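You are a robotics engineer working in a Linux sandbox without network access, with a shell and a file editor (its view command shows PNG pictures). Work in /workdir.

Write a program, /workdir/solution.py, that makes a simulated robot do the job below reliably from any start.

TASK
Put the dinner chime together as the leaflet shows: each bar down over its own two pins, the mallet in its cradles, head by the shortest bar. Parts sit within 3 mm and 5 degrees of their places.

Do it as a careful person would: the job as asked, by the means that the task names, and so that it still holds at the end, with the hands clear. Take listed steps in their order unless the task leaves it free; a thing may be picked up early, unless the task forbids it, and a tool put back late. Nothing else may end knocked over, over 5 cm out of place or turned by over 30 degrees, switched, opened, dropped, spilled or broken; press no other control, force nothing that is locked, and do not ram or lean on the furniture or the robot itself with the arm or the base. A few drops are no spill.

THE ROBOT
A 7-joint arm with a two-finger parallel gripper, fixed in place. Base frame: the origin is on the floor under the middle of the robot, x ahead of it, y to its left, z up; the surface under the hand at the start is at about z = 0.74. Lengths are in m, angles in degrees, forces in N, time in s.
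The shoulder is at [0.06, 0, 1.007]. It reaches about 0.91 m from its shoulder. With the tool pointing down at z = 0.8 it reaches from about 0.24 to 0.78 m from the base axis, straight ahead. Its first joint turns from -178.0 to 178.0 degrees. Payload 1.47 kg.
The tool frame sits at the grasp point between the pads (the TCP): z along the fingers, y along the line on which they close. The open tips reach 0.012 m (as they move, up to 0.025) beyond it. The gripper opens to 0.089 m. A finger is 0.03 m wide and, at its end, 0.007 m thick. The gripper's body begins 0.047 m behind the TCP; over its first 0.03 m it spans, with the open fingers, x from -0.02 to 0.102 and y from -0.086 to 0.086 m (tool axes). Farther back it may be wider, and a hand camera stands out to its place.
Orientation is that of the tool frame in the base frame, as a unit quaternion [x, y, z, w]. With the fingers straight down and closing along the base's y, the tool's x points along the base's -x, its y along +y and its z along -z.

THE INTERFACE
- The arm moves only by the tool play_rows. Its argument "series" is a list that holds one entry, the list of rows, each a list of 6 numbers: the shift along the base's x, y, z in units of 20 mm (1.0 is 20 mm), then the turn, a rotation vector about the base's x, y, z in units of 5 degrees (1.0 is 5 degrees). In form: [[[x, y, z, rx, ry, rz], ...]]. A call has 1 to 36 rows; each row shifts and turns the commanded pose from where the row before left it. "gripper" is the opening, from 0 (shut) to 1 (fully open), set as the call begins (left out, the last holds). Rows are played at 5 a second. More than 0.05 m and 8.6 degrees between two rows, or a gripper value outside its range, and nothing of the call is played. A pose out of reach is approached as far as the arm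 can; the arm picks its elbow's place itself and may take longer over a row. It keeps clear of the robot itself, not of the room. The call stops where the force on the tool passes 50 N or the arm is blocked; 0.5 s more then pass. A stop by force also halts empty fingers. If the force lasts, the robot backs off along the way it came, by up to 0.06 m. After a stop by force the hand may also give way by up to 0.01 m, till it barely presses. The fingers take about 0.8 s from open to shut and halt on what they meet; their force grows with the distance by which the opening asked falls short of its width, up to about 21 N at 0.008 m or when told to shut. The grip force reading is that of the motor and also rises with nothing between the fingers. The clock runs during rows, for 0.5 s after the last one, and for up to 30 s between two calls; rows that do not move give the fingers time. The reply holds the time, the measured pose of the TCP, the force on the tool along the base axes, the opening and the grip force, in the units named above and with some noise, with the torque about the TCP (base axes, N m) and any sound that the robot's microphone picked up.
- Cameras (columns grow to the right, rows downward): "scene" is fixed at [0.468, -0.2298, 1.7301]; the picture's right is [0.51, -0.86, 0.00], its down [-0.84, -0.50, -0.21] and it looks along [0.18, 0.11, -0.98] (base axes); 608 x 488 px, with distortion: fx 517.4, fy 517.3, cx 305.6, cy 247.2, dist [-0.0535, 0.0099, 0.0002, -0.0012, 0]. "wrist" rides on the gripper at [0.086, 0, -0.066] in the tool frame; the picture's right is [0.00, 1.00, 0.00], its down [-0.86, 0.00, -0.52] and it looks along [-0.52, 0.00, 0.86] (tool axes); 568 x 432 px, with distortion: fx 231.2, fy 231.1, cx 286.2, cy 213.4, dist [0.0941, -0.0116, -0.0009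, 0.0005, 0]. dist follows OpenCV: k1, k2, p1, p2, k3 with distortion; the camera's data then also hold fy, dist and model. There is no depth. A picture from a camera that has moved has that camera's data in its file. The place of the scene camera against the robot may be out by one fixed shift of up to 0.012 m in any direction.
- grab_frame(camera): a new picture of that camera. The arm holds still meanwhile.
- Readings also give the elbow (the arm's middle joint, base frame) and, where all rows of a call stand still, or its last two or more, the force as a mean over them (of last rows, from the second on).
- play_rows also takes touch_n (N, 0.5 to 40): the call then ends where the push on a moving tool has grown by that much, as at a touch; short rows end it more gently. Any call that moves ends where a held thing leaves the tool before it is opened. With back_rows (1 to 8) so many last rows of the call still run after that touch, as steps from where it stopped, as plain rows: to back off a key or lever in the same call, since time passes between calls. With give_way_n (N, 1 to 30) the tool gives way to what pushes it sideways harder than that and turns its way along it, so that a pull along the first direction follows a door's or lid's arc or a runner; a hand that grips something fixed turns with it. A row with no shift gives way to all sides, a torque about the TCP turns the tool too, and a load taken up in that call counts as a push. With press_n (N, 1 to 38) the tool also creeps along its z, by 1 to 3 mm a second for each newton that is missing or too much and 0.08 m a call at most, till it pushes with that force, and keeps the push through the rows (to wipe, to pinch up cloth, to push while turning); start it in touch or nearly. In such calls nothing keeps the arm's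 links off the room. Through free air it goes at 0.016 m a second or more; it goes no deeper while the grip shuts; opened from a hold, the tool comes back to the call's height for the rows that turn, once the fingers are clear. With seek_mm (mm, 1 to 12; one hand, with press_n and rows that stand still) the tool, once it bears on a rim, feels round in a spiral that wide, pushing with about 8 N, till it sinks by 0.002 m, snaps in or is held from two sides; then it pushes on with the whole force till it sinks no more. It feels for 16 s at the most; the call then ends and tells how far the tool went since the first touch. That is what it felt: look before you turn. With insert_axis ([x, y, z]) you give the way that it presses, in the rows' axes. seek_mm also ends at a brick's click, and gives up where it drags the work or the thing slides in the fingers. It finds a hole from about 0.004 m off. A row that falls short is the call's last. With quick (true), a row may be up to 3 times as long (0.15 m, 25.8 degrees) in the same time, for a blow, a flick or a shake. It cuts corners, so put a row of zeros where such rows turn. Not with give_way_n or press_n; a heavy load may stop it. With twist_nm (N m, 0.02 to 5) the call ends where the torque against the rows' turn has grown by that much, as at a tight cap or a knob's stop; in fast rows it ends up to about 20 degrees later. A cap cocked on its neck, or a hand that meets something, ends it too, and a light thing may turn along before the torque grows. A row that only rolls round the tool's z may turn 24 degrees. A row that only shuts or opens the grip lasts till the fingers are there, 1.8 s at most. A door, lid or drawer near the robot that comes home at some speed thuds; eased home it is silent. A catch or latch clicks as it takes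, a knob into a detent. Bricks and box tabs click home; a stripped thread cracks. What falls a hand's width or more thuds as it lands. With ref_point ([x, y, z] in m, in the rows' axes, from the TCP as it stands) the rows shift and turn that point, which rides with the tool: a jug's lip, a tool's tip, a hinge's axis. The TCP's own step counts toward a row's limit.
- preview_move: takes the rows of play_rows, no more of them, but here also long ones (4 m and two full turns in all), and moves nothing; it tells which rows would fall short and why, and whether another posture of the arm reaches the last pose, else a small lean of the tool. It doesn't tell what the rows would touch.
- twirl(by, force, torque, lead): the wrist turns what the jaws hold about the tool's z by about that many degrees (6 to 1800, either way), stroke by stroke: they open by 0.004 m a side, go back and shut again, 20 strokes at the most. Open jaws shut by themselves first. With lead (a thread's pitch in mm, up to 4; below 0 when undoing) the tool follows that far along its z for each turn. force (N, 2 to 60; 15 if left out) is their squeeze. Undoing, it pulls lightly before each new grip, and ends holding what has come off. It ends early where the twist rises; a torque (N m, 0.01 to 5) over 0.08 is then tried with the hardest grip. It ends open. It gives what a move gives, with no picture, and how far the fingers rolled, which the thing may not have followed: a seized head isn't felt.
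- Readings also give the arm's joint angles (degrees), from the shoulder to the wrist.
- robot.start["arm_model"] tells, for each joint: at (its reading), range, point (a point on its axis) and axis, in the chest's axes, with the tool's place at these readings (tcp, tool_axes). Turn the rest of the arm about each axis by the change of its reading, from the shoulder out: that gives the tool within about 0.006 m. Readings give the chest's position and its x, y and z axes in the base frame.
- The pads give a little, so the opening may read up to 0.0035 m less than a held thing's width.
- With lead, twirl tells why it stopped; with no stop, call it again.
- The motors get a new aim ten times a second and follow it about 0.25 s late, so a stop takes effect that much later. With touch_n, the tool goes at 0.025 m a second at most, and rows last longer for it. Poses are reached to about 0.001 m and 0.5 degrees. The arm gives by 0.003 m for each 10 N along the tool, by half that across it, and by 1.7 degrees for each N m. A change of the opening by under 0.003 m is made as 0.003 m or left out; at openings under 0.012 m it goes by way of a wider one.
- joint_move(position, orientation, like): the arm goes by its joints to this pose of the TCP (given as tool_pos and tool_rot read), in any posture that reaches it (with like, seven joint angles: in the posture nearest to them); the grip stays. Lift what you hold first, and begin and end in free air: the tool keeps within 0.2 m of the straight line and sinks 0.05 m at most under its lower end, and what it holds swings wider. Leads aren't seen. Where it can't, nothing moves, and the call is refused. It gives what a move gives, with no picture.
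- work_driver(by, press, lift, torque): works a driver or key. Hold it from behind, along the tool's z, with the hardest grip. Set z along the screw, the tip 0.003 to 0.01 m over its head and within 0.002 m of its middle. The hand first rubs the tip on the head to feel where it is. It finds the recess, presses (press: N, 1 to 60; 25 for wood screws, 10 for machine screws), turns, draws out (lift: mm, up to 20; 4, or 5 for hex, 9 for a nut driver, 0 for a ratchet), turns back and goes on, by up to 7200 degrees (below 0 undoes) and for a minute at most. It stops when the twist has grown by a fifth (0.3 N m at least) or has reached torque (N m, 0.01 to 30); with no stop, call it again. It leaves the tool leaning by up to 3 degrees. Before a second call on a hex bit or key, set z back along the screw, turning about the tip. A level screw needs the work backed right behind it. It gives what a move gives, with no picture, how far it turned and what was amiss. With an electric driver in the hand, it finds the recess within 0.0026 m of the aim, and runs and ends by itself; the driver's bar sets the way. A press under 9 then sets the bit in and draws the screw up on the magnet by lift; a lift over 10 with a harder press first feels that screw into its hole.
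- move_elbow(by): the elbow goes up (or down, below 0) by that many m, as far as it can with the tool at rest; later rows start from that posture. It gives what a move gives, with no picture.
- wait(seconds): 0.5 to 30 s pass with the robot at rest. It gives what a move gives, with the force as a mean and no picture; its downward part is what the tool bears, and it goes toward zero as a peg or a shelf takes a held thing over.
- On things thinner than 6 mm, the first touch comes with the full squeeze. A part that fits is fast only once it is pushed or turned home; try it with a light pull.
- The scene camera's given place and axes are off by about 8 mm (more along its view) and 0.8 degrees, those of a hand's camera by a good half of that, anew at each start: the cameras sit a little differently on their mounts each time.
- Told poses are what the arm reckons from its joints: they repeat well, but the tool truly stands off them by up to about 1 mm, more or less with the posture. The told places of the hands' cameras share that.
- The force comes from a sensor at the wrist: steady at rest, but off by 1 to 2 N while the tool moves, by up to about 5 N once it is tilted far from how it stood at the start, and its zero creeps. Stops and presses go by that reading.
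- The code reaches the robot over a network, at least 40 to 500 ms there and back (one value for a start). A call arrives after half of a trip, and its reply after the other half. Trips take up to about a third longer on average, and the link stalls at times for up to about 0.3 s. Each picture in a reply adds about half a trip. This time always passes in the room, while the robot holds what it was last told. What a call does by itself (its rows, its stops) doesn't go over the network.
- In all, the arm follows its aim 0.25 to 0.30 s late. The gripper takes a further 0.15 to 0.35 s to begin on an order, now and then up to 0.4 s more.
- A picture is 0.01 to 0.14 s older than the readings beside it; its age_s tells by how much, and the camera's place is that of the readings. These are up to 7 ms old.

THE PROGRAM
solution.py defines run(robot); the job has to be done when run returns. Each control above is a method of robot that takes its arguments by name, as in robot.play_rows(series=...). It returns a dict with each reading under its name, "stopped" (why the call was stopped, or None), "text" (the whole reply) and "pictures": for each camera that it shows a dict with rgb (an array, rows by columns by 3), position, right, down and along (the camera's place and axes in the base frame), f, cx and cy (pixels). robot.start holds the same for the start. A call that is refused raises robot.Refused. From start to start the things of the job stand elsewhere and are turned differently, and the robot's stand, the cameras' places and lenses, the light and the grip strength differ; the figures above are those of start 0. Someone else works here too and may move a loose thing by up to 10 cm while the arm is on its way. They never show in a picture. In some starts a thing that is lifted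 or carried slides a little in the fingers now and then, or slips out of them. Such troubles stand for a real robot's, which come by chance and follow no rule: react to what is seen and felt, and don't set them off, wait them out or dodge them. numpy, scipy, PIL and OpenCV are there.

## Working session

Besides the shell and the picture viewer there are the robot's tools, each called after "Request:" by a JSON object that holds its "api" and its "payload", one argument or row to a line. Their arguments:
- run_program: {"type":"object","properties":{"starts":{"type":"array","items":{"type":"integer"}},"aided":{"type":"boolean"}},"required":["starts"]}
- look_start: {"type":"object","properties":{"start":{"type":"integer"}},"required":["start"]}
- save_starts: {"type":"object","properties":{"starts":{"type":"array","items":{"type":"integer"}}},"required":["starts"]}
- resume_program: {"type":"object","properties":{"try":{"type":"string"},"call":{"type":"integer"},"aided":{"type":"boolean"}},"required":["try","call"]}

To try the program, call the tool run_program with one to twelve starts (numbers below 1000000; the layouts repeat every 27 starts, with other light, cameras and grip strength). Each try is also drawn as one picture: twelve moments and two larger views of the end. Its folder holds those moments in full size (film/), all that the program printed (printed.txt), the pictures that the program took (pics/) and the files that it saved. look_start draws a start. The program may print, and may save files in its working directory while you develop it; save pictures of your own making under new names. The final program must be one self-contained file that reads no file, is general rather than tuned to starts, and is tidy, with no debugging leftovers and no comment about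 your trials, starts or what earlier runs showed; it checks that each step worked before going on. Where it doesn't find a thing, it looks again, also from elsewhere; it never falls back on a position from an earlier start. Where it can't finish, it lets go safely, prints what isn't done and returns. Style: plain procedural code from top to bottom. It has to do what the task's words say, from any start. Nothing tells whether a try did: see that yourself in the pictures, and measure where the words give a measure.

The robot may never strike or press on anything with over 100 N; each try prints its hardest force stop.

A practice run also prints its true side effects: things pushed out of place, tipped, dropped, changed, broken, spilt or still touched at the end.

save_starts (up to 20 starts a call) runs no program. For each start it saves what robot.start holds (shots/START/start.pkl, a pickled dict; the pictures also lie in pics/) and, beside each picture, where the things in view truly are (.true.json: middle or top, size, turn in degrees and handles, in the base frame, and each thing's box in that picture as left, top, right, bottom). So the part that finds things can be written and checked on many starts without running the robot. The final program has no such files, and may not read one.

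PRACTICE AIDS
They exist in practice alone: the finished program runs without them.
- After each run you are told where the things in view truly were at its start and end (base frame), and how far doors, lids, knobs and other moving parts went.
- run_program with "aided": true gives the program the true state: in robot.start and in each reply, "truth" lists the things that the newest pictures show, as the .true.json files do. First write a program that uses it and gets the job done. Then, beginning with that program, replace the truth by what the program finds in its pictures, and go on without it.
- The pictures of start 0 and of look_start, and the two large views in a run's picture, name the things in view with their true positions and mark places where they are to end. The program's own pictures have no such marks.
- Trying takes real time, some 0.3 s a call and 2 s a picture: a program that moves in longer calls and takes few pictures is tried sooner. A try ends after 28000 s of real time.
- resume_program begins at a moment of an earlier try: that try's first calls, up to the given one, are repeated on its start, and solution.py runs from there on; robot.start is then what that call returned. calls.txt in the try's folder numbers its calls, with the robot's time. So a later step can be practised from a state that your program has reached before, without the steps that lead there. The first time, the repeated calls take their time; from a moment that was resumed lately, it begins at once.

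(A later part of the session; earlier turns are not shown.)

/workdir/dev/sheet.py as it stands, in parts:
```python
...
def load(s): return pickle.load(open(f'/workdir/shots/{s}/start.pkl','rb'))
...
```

View /workdir/dev/a.png

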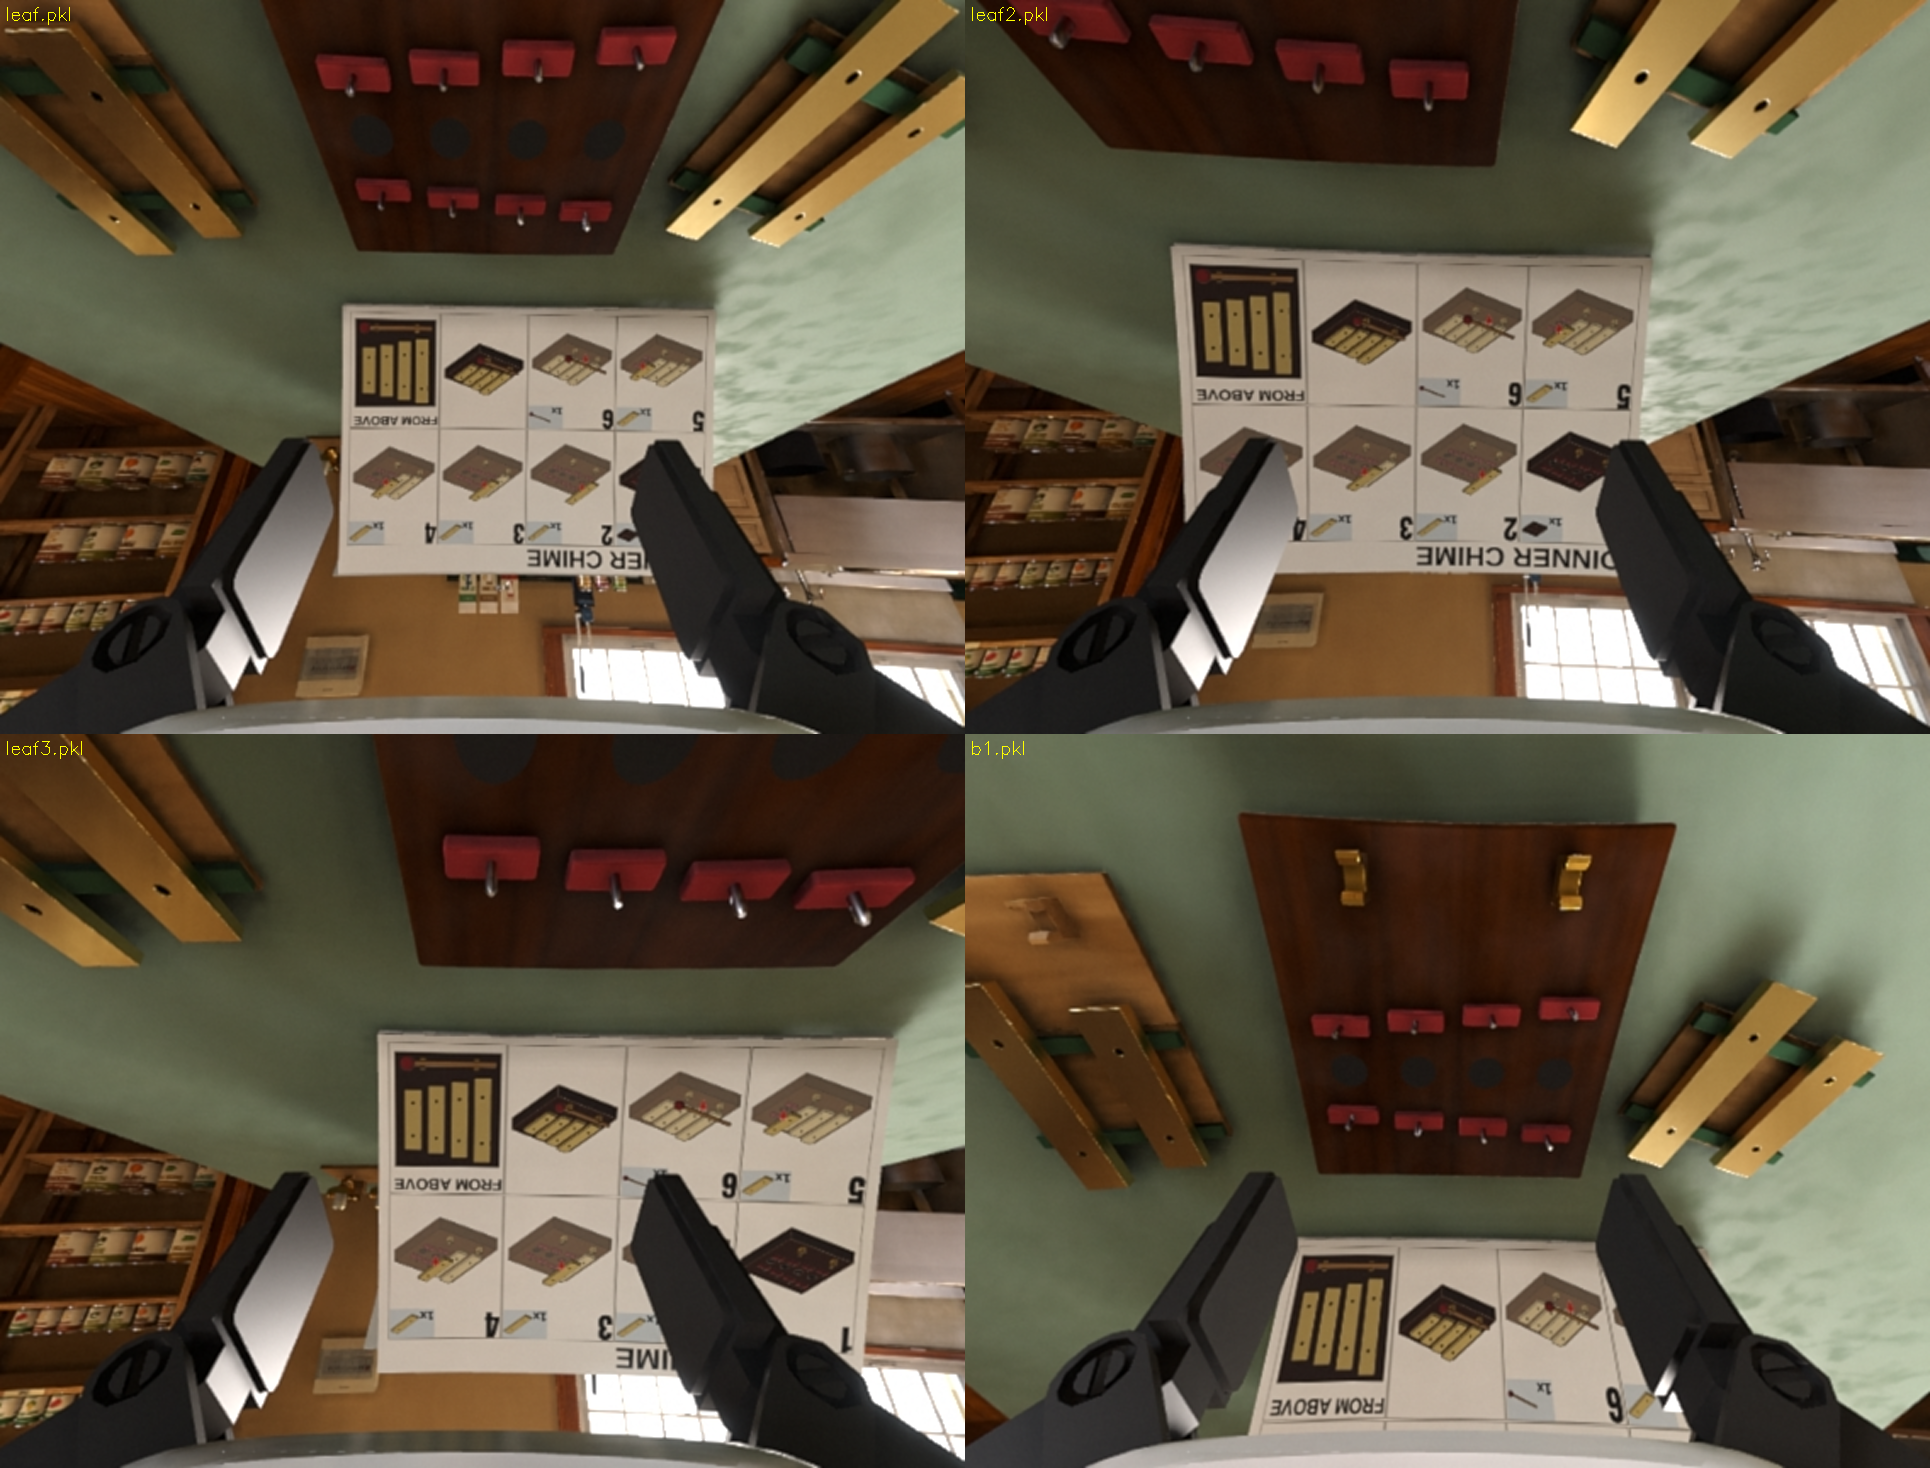

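View /workdir/dev/b.png

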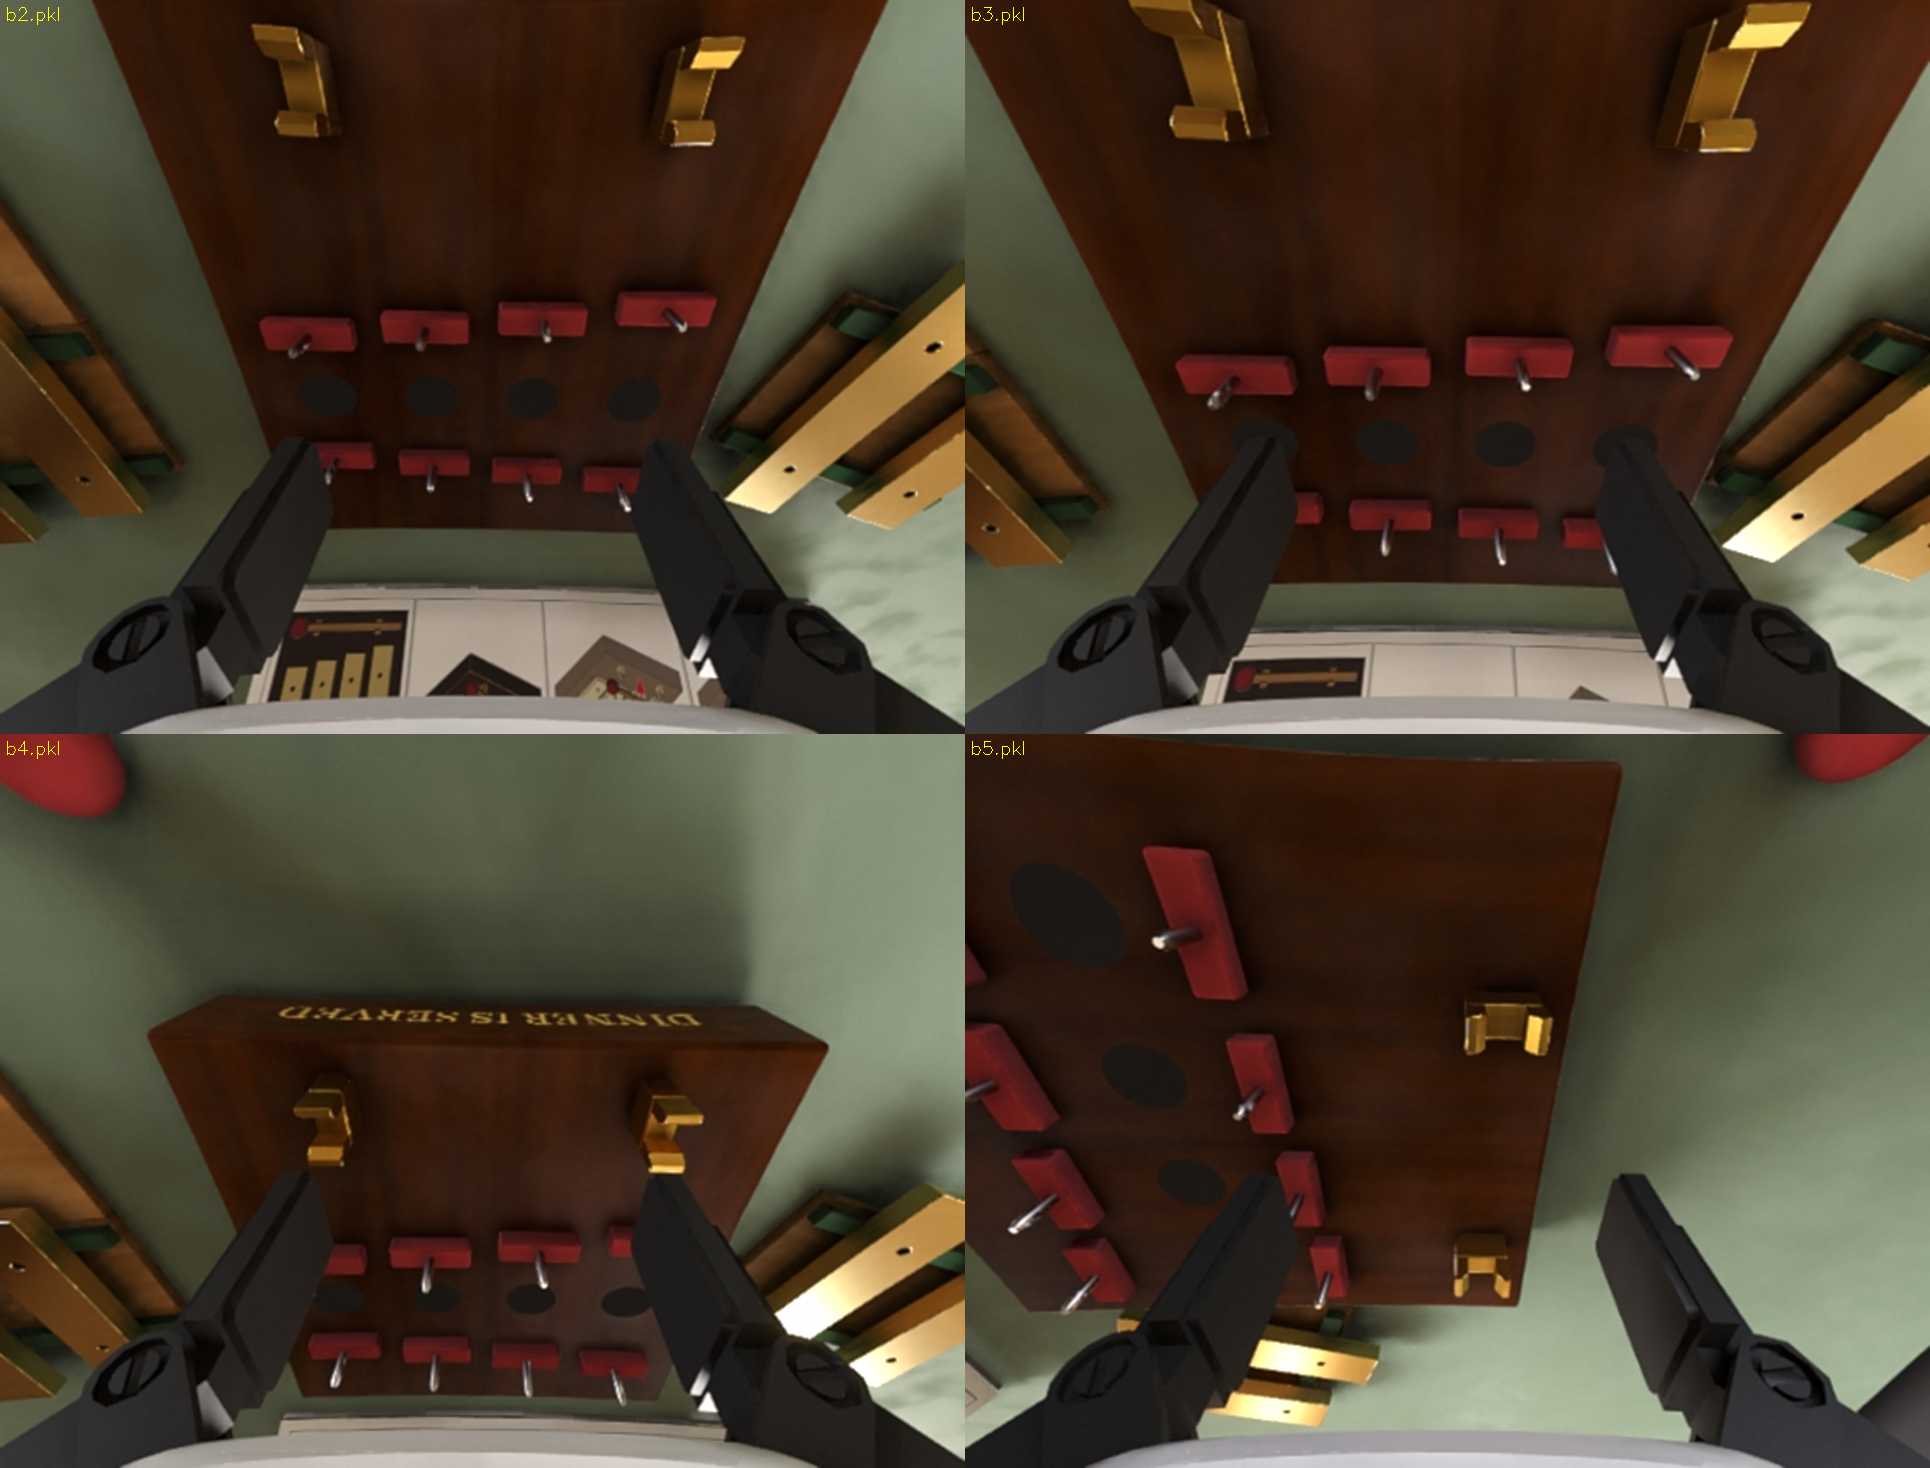

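View /workdir/dev/c.png

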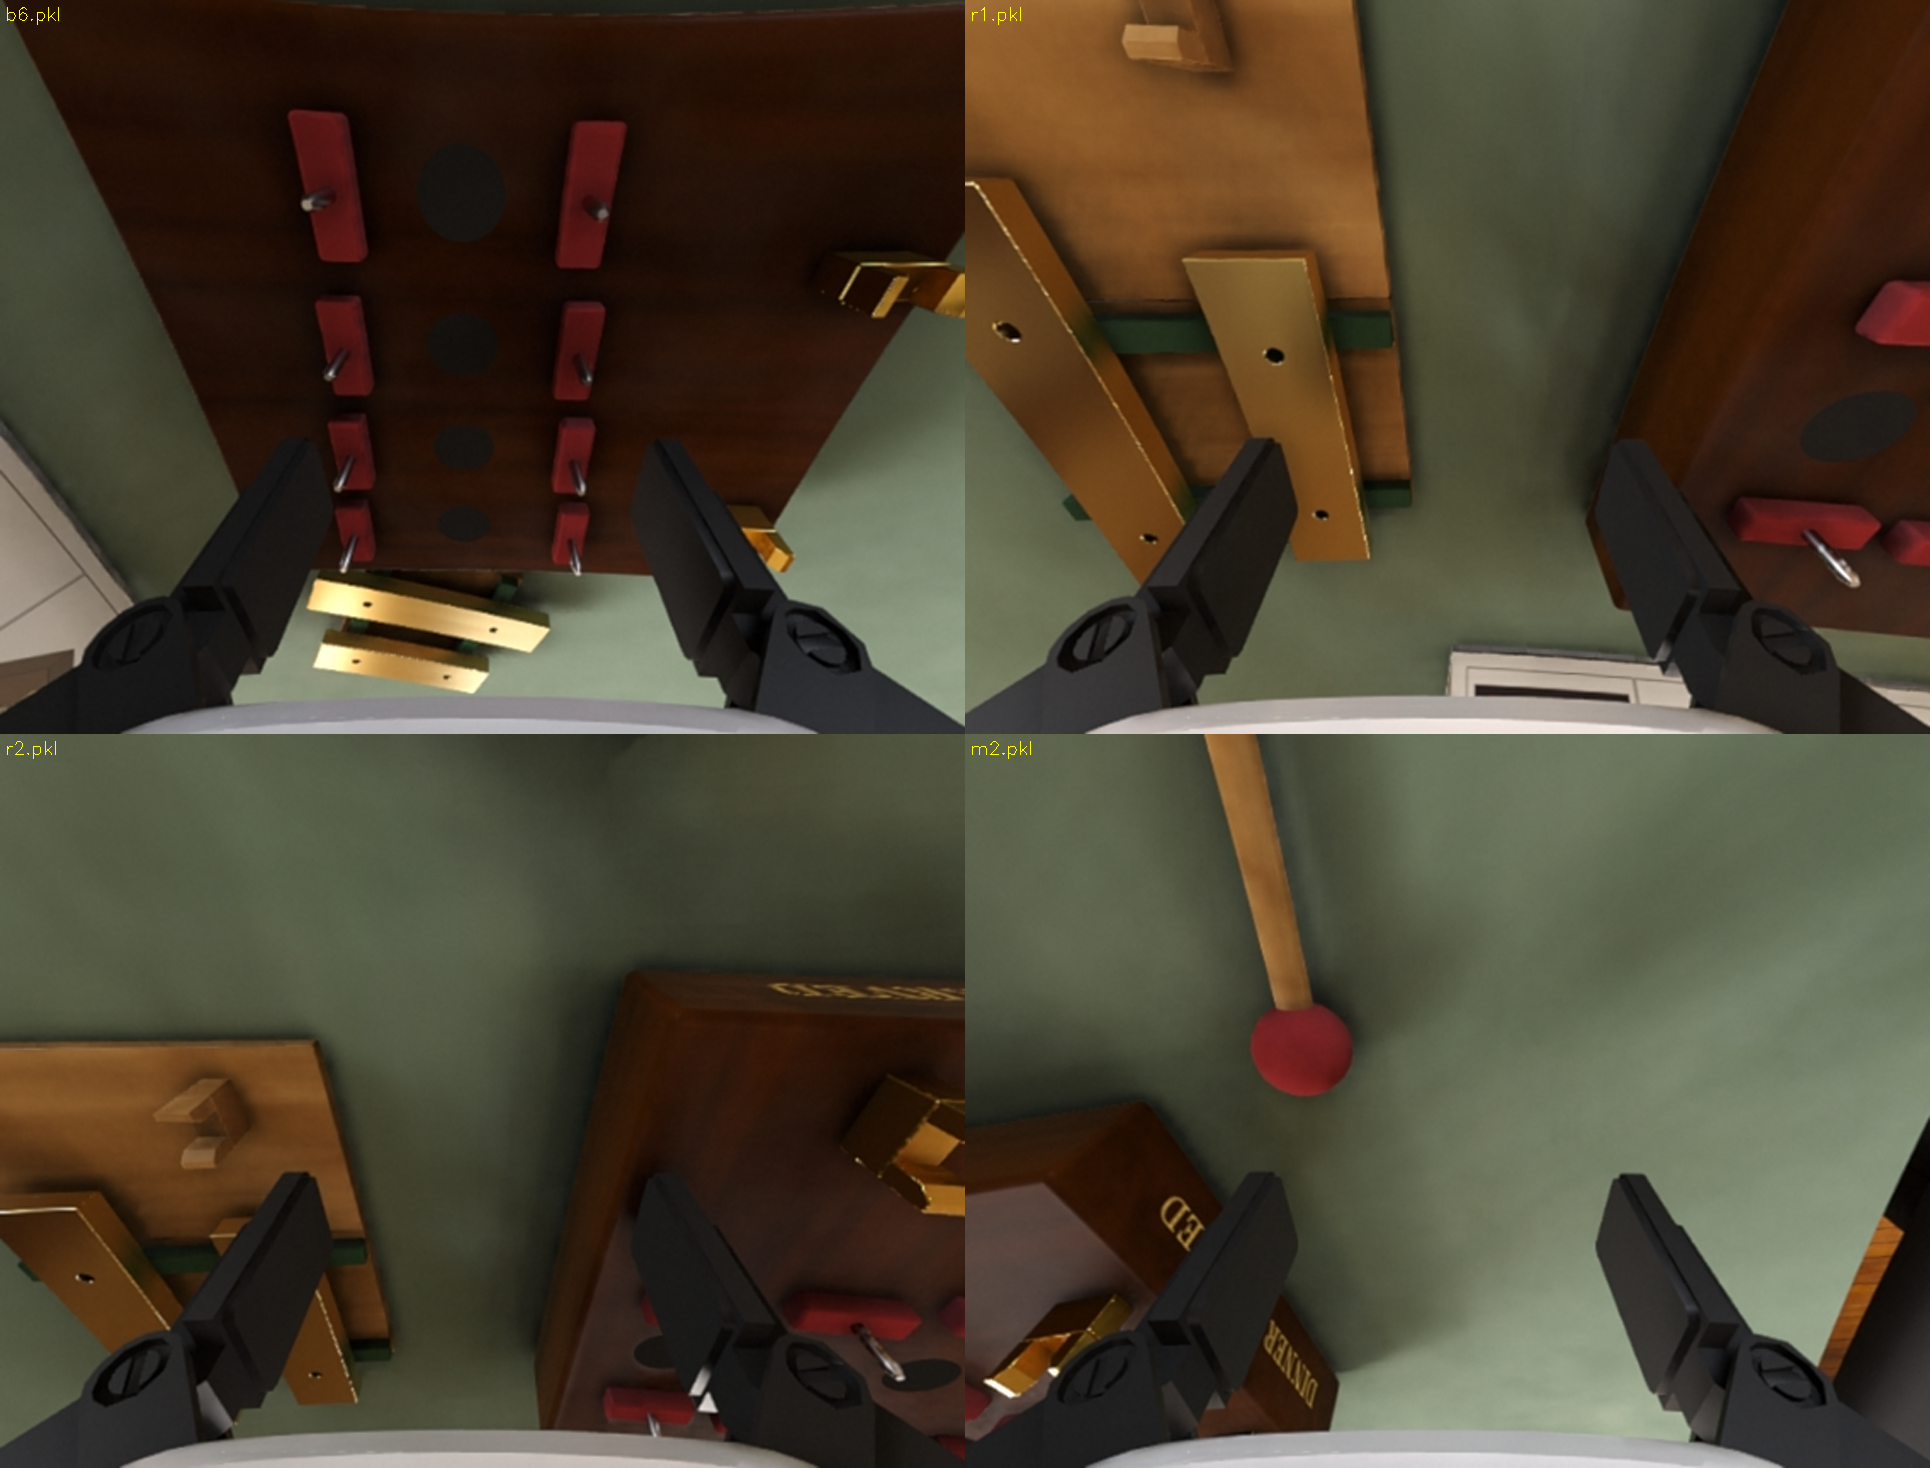

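```bash
cd /workdir; cat > dev/geo.py <<'E'
import pickle,cv2,numpy as np
from scipy.spatial.transform import Rotation as Rot
def pic(f,cam=None):
    r=pickle.load(open(f,'rb')); 
    return r['pictures'][cam] if cam else list(r['pictures'].values())[0]
def KR(c):
    return np.array([[c['f'],0,c['cx']],[0,c['fy'],c['cy']],[0,0,1]]),np.array([c['right'],c['down'],c['along']])
def proj(c,P):
    K,R=KR(c); P=np.asarray(P,float)
    q=(P-c['position'])@R.T; x=q[...,0]/q[...,2]; y=q[...,1]/q[...,2]
    k1,k2,p1,p2,k3=c['dist']; r2=x*x+y*y; g=1+k1*r2+k2*r2*r2
    return np.stack([c['f']*(x*g+2*p1*x*y+p2*(r2+2*x*x))+c['cx'],c['fy']*(y*g+p1*(r2+2*y*y)+2*p2*x*y)+c['cy']],-1)
def ray(c,uv):
    K,R=KR(c); n=cv2.undistortPointsIter(np.array(uv,float).reshape(-1,1,2),K,np.array(c['dist']),None,None,(3,50,1e-9)).reshape(-1,2)
    return np.c_[n,np.ones(len(n))]@R
def onplane(c,uv,z):
    d=ray(c,uv); return c['position']+d*((z-c['position'][2])/d[:,2])[:,None]
def ortho(c,cen,yaw,z,w,h,res):
    a=np.radians(yaw); ex=np.array([np.cos(a),np.sin(a),0]); ey=np.array([-np.sin(a),np.cos(a),0])
    X,Y=np.meshgrid((np.arange(int(w/res))+.5)*res-w/2,h/2-(np.arange(int(h/res))+.5)*res)
    P=np.array([cen[0],cen[1],z])+X[...,None]*ex+Y[...,None]*ey
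    uv=proj(c,P).astype(np.float32)
    return cv2.remap(c['rgb'],uv[...,0],uv[...,1],cv2.INTER_CUBIC)
E
cat > dev/t1.py <<'E'
from geo import *
c=pic('/workdir/runs/003_start0/leaf3.pkl')
im=c['rgb'][170:380,215:535][::-1,::-1]
cv2.imwrite('a.png',cv2.resize(im,None,fx=5,fy=5,interpolation=cv2.INTER_CUBIC)[...,::-1])
ims=[]
for n in ['b1','b2','b3','b4','b5','b6']:
    c=pic(f'/workdir/runs/003_start0/{n}.pkl')
    ims.append(np.clip(ortho(c,(0.637,-0.178),-91,0.785,0.25,0.25,0.0004)*1.8,0,255).astype(np.uint8))
cv2.imwrite('b.png',np.vstack([np.hstack(ims[:3]),np.hstack(ims[3:])])[...,::-1])
E
cd dev; python3 t1.py
```

```text
(no output)
```

View /workdir/dev/a.png

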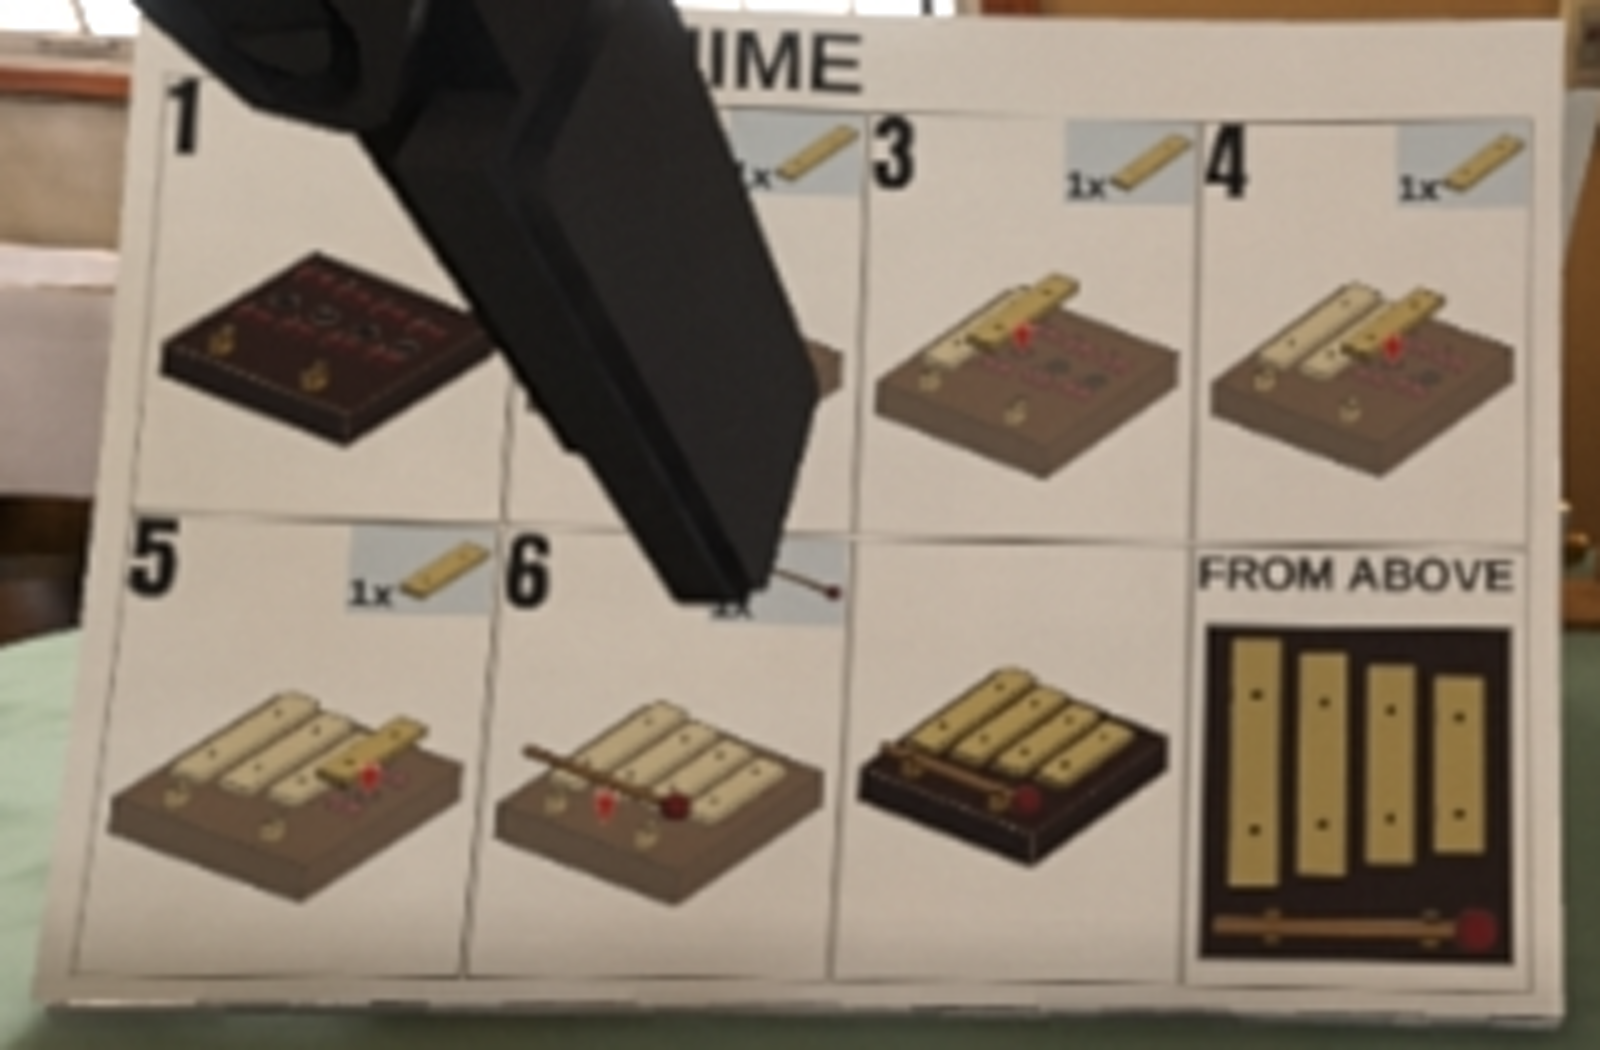

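View /workdir/dev/b.png

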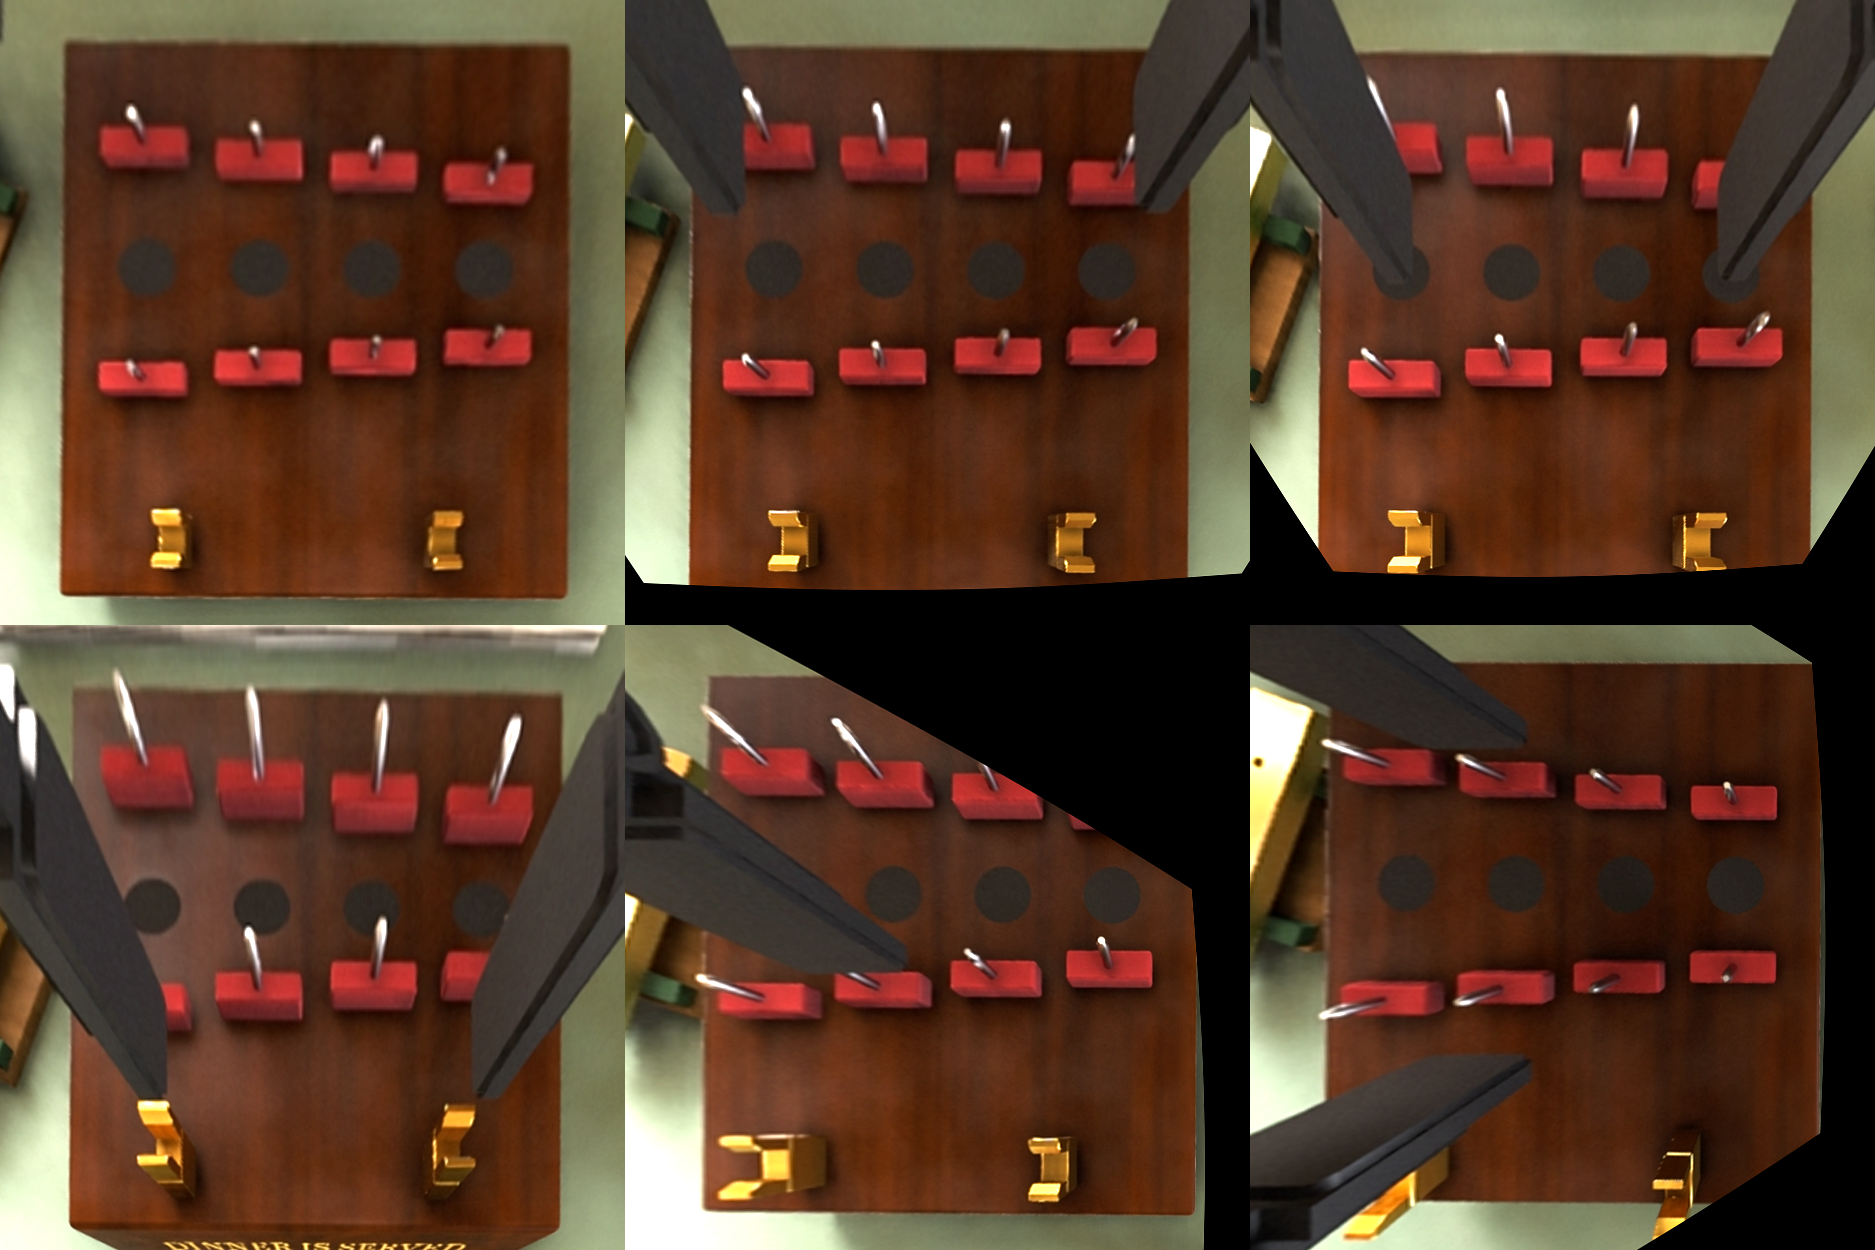

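View /workdir/runs/003_start0/film.png

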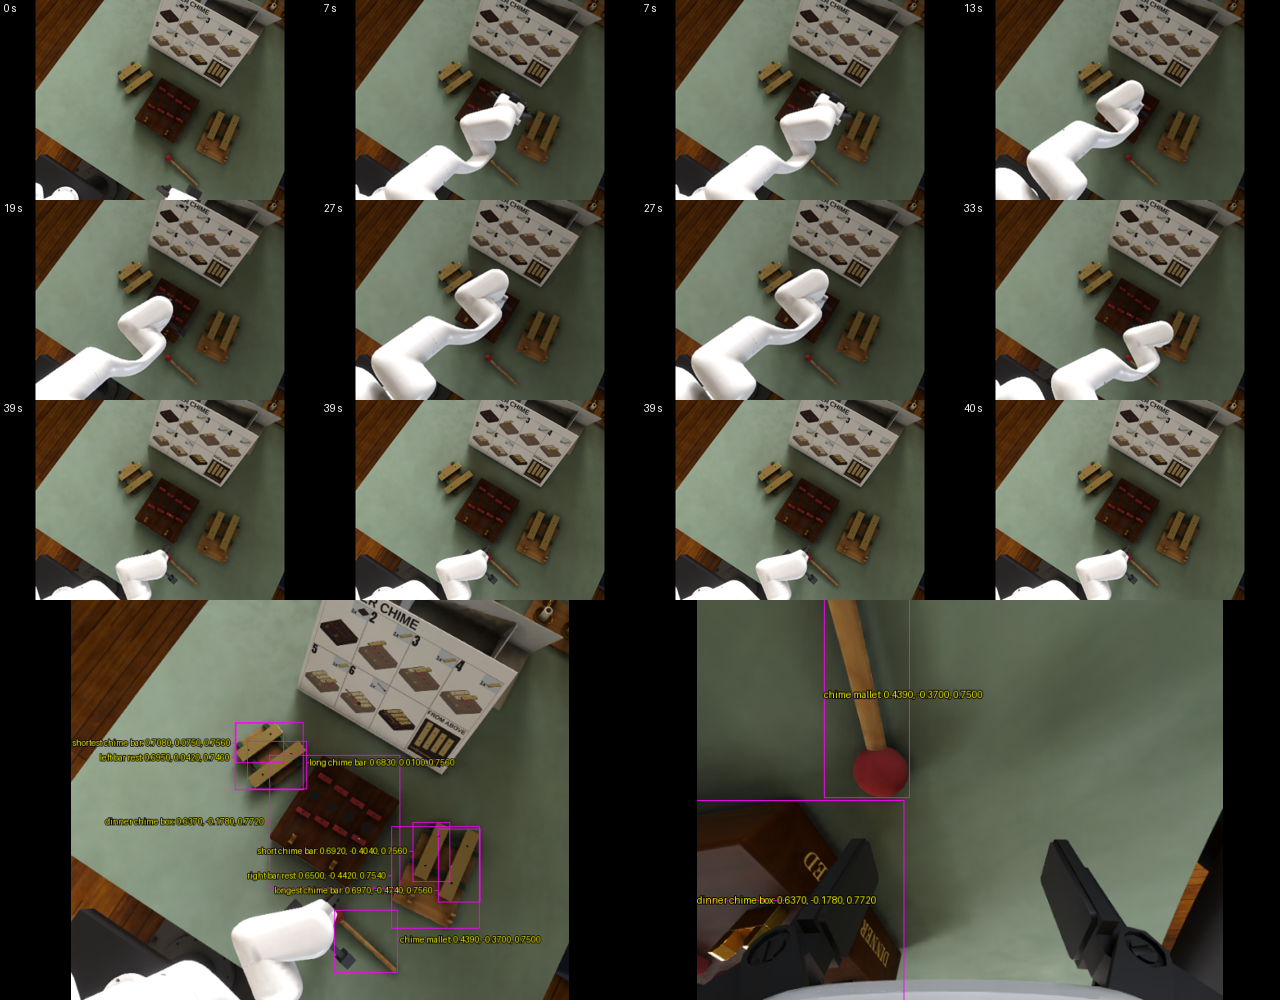

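```bash
cd /workdir/dev; cat > reach.py <<'E'
import json,numpy as np
S=np.array([0.06,0,1.007])
def stretch(tcp,z):
    w=tcp-0.2468*z; v=S-w; h=v@z; rho=np.linalg.norm(v-h*z)
    return np.hypot(rho-0.076,h)
def mint(c,a,zb,off,lim=0.640):
    e=np.array([np.cos(a),np.sin(a),0]); 
    if e@(np.r_[c[:2],0]-S)<0:e=-e
    best=9
    for t in range(0,66,1):
        th=np.radians(t); z=e*np.sin(th)+np.array([0,0,-np.cos(th)]); x=e*np.cos(th)+np.array([0,0,np.sin(th)])
        corner=np.r_[c[:2],zb-0.002]+e*off
        # contact centre
        corner=corner-e*0.5*0.008*(1/np.tan(max(th,.25))-np.tan(th))*0.9
        tcp=corner+0.015*x-0.0245*z
        s=stretch(tcp,z); best=min(best,s)
        if s<lim: return t
    return '(%.3f)'%best
for s in range(27):
    T={t['name']:t for t in json.load(open(f'/workdir/shots/{s}/pics/000_scene.true.json'))['things']}
    b=T['dinner chime box']; ya=np.radians(b['yaw']); u=np.array([np.cos(ya),np.sin(ya)]); v=np.array([-u[1],u[0]])
    out=[]
    for i,n in enumerate(['longest','long','short','shortest']):
        t=T[n+' chime bar']; c=np.array(t['centre']); a=np.radians(t['yaw']+90)
        sl=np.array(b['centre'][:2])+u*(-0.069+0.046*i)+v*0.02
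        L=t['size'][1]
        out.append('%s/%s/%s>%s'%(mint(c,a,0.752,0),mint(c,a,0.752,-0.02),mint(c,a,0.752,-L/2+0.015),mint(sl,ya+np.pi/2,0.81,0)))
    print(s,b['yaw'],out)
E
python3 reach.py; for s in 0 27 1 28; do python3 -c "
import json
print([(t['centre'],t['yaw']) for t in json.load(open('/workdir/shots/$s/pics/000_scene.true.json'))['things']])"; done
```

```text
0 -91.0 ['27/21/9>0', '0/0/0>0', '10/6/0>0', '0/0/0>0']
1 -93.0 ['6/2/0>0', '0/0/0>0', '0/0/0>0', '0/0/0>0']
2 -88.0 ['23/18/6>0', '0/0/0>0', '12/8/0>3', '0/0/0>7']
3 -79.0 ['14/9/0>0', '0/0/0>0', '8/4/0>0', '0/0/0>0']
4 -85.0 ['18/13/2>0', '0/0/0>0', '5/0/0>0', '0/0/0>0']
5 177.0 ['27/21/9>0', '0/0/0>0', '8/4/0>0', '0/0/0>0']
6 -90.0 ['33/27/13>0', '0/0/0>0', '20/15/7>0', '0/0/0>0']
7 -86.0 ['34/28/14>0', '0/0/0>0', '11/6/0>0', '0/0/0>0']
8 -81.0 ['0/0/0>0', '0/0/0>0', '0/0/0>0', '0/0/0>0']
9 -92.0 ['0/0/0>0', '0/0/0>0', '0/0/0>0', '0/0/0>0']
10 -94.0 ['0/0/0>0', '0/0/0>0', '0/0/0>0', '0/0/0>0']
11 83.0 ['30/25/11>0', '0/0/0>0', '10/5/0>0', '0/0/0>0']
12 90.0 ['(0.699)/(0.691)/(0.676)>0', '0/0/0>0', '50/41/30>0', '0/0/0>0']
13 0.0 ['19/14/3>0', '0/0/0>0', '7/2/0>0', '0/0/0>0']
14 90.0 ['11/7/0>0', '0/0/0>0', '8/4/0>0', '0/0/0>0']
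15 -95.0 ['44/37/21>0', '0/0/0>0', '21/15/8>0', '0/0/0>0']
16 83.0 ['21/15/4>0', '0/0/0>0', '12/8/0>0', '0/0/0>0']
17 -86.0 ['41/33/19>0', '0/0/0>0', '23/17/9>0', '0/0/0>0']
18 -89.0 ['22/16/5>0', '0/0/0>0', '3/0/0>0', '0/0/0>0']
19 -84.0 ['(0.656)/(0.648)/42>0', '0/0/0>0', '23/17/9>0', '0/0/0>0']
20 80.0 ['1/0/0>0', '0/0/0>0', '0/0/0>0', '0/0/0>0']
21 -95.0 ['(0.673)/(0.669)/(0.660)>0', '0/0/0>0', '18/13/6>0', '0/0/0>0']
22 -86.0 ['(0.644)/50/30>0', '0/0/0>0', '38/31/21>0', '0/0/0>2']
23 -91.0 ['(0.714)/(0.711)/(0.705)>0', '0/0/0>0', '(0.645)/(0.642)/38>0', '0/0/0>0']
24 7.0 ['2/0/0>0', '0/0/0>0', '0/0/0>0', '0/0/0>0']
25 -83.0 ['9/5/0>0', '0/0/0>0', '1/0/0>0', '0/0/0>0']
26 -86.0 ['(0.641)/33/18>0', '0/0/0>0', '0/0/0>0', '0/0/0>0']
[([0.637, -0.178, 0.772], -91.0), ([0.697, -0.474, 0.756], -86.0), ([0.683, 0.01, 0.756], -111.0), ([0.692, -0.404, 0.756], -86.0), ([0.708, 0.075, 0.756], -111.0), ([0.439, -0.37, 0.75], 79.0), ([0.65, -0.442, 0.754], -86.0)]
[([0.637, -0.178, 0.772], -91.0), ([0.697, -0.474, 0.756], -86.0), ([0.683, 0.009, 0.756], -111.0), ([0.692, -0.404, 0.756], -86.0), ([0.708, 0.075, 0.756], -111.0), ([0.439, -0.37, 0.75], 79.0)]
[([0.602, -0.194, 0.772], -93.0), ([0.632, -0.468, 0.756], -101.0), ([0.667, 0.01, 0.756], -95.0), ([0.645, -0.4, 0.756], -101.0), ([0.673, 0.08, 0.756], -95.0), ([0.373, -0.378, 0.75], 73.0), ([0.594, -0.426, 0.754], -101.0)]
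[([0.602, -0.194, 0.772], -93.0), ([0.632, -0.468, 0.756], -101.0), ([0.667, 0.01, 0.756], -95.0), ([0.645, -0.4, 0.756], -101.0), ([0.673, 0.08, 0.756], -95.0), ([0.373, -0.378, 0.75], 73.0), ([0.67, 0.045, 0.746], -95.0)]
```

```bash
cd /workdir/dev; cat > reach2.py <<'E'
import json,numpy as np
from scipy.spatial.transform import Rotation as Rot
S=np.array([0.06,0,1.007])
def stretch(tcp,z):
    w=tcp-0.2468*z; v=S-w; h=v@z; rho=np.linalg.norm(v-h*z)
    return np.hypot(rho-0.076,h)
for s in (12,19,21,22,23,26):
    T={t['name']:t for t in json.load(open(f'/workdir/shots/{s}/pics/000_scene.true.json'))['things']}
    t=T['longest chime bar']; c=np.array(t['centre']); a=t['yaw']+90
    e=np.array([np.cos(np.radians(a)),np.sin(np.radians(a)),0])
    for off in (0,-0.04,-0.07):
      out=[]
      for d in (0,10,20,30):
        res=None
        for roll in range(0,60):
            for th in range(0,51,2):
                R=Rot.from_euler('z',a-d,degrees=True)*Rot.from_euler('x',-roll,degrees=True)*Rot.from_euler('y',-th,degrees=True)*Rot.from_euler('x',180,degrees=True)
                M=R.as_matrix(); tcp=c+e*off+np.array([0,0,-0.004])+0.012*M[:,0]-0.0245*M[:,2]
                if stretch(tcp,M[:,2])<0.645: res=(roll,th); break
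            if res: break
        out.append(res)
      print(s,off,out)
E
python3 reach2.py
```

```text
12 0 [(26, 42), (17, 48), (8, 50), (0, 48)]
12 -0.04 [(18, 40), (8, 48), (0, 46), (0, 40)]
12 -0.07 [(13, 42), (2, 50), (0, 40), (0, 34)]
19 0 [(6, 50), (0, 44), (0, 36), (0, 32)]
19 -0.04 [(0, 50), (0, 34), (0, 28), (0, 24)]
19 -0.07 [(0, 38), (0, 28), (0, 22), (0, 20)]
21 0 [(11, 38), (0, 50), (0, 36), (0, 30)]
21 -0.04 [(7, 44), (0, 40), (0, 30), (0, 26)]
21 -0.07 [(5, 44), (0, 34), (0, 26), (0, 22)]
22 0 [(7, 50), (0, 48), (0, 46), (0, 44)]
22 -0.04 [(0, 38), (0, 34), (0, 32), (0, 32)]
22 -0.07 [(0, 30), (0, 26), (0, 24), (0, 24)]
23 0 [(23, 30), (16, 42), (6, 48), (0, 44)]
23 -0.04 [(20, 24), (12, 46), (2, 50), (0, 40)]
23 -0.07 [(18, 22), (11, 40), (0, 50), (0, 36)]
26 0 [(0, 22), (0, 12), (0, 10), (0, 8)]
26 -0.04 [(0, 14), (0, 8), (0, 6), (0, 6)]
26 -0.07 [(0, 8), (0, 6), (0, 4), (0, 4)]
```

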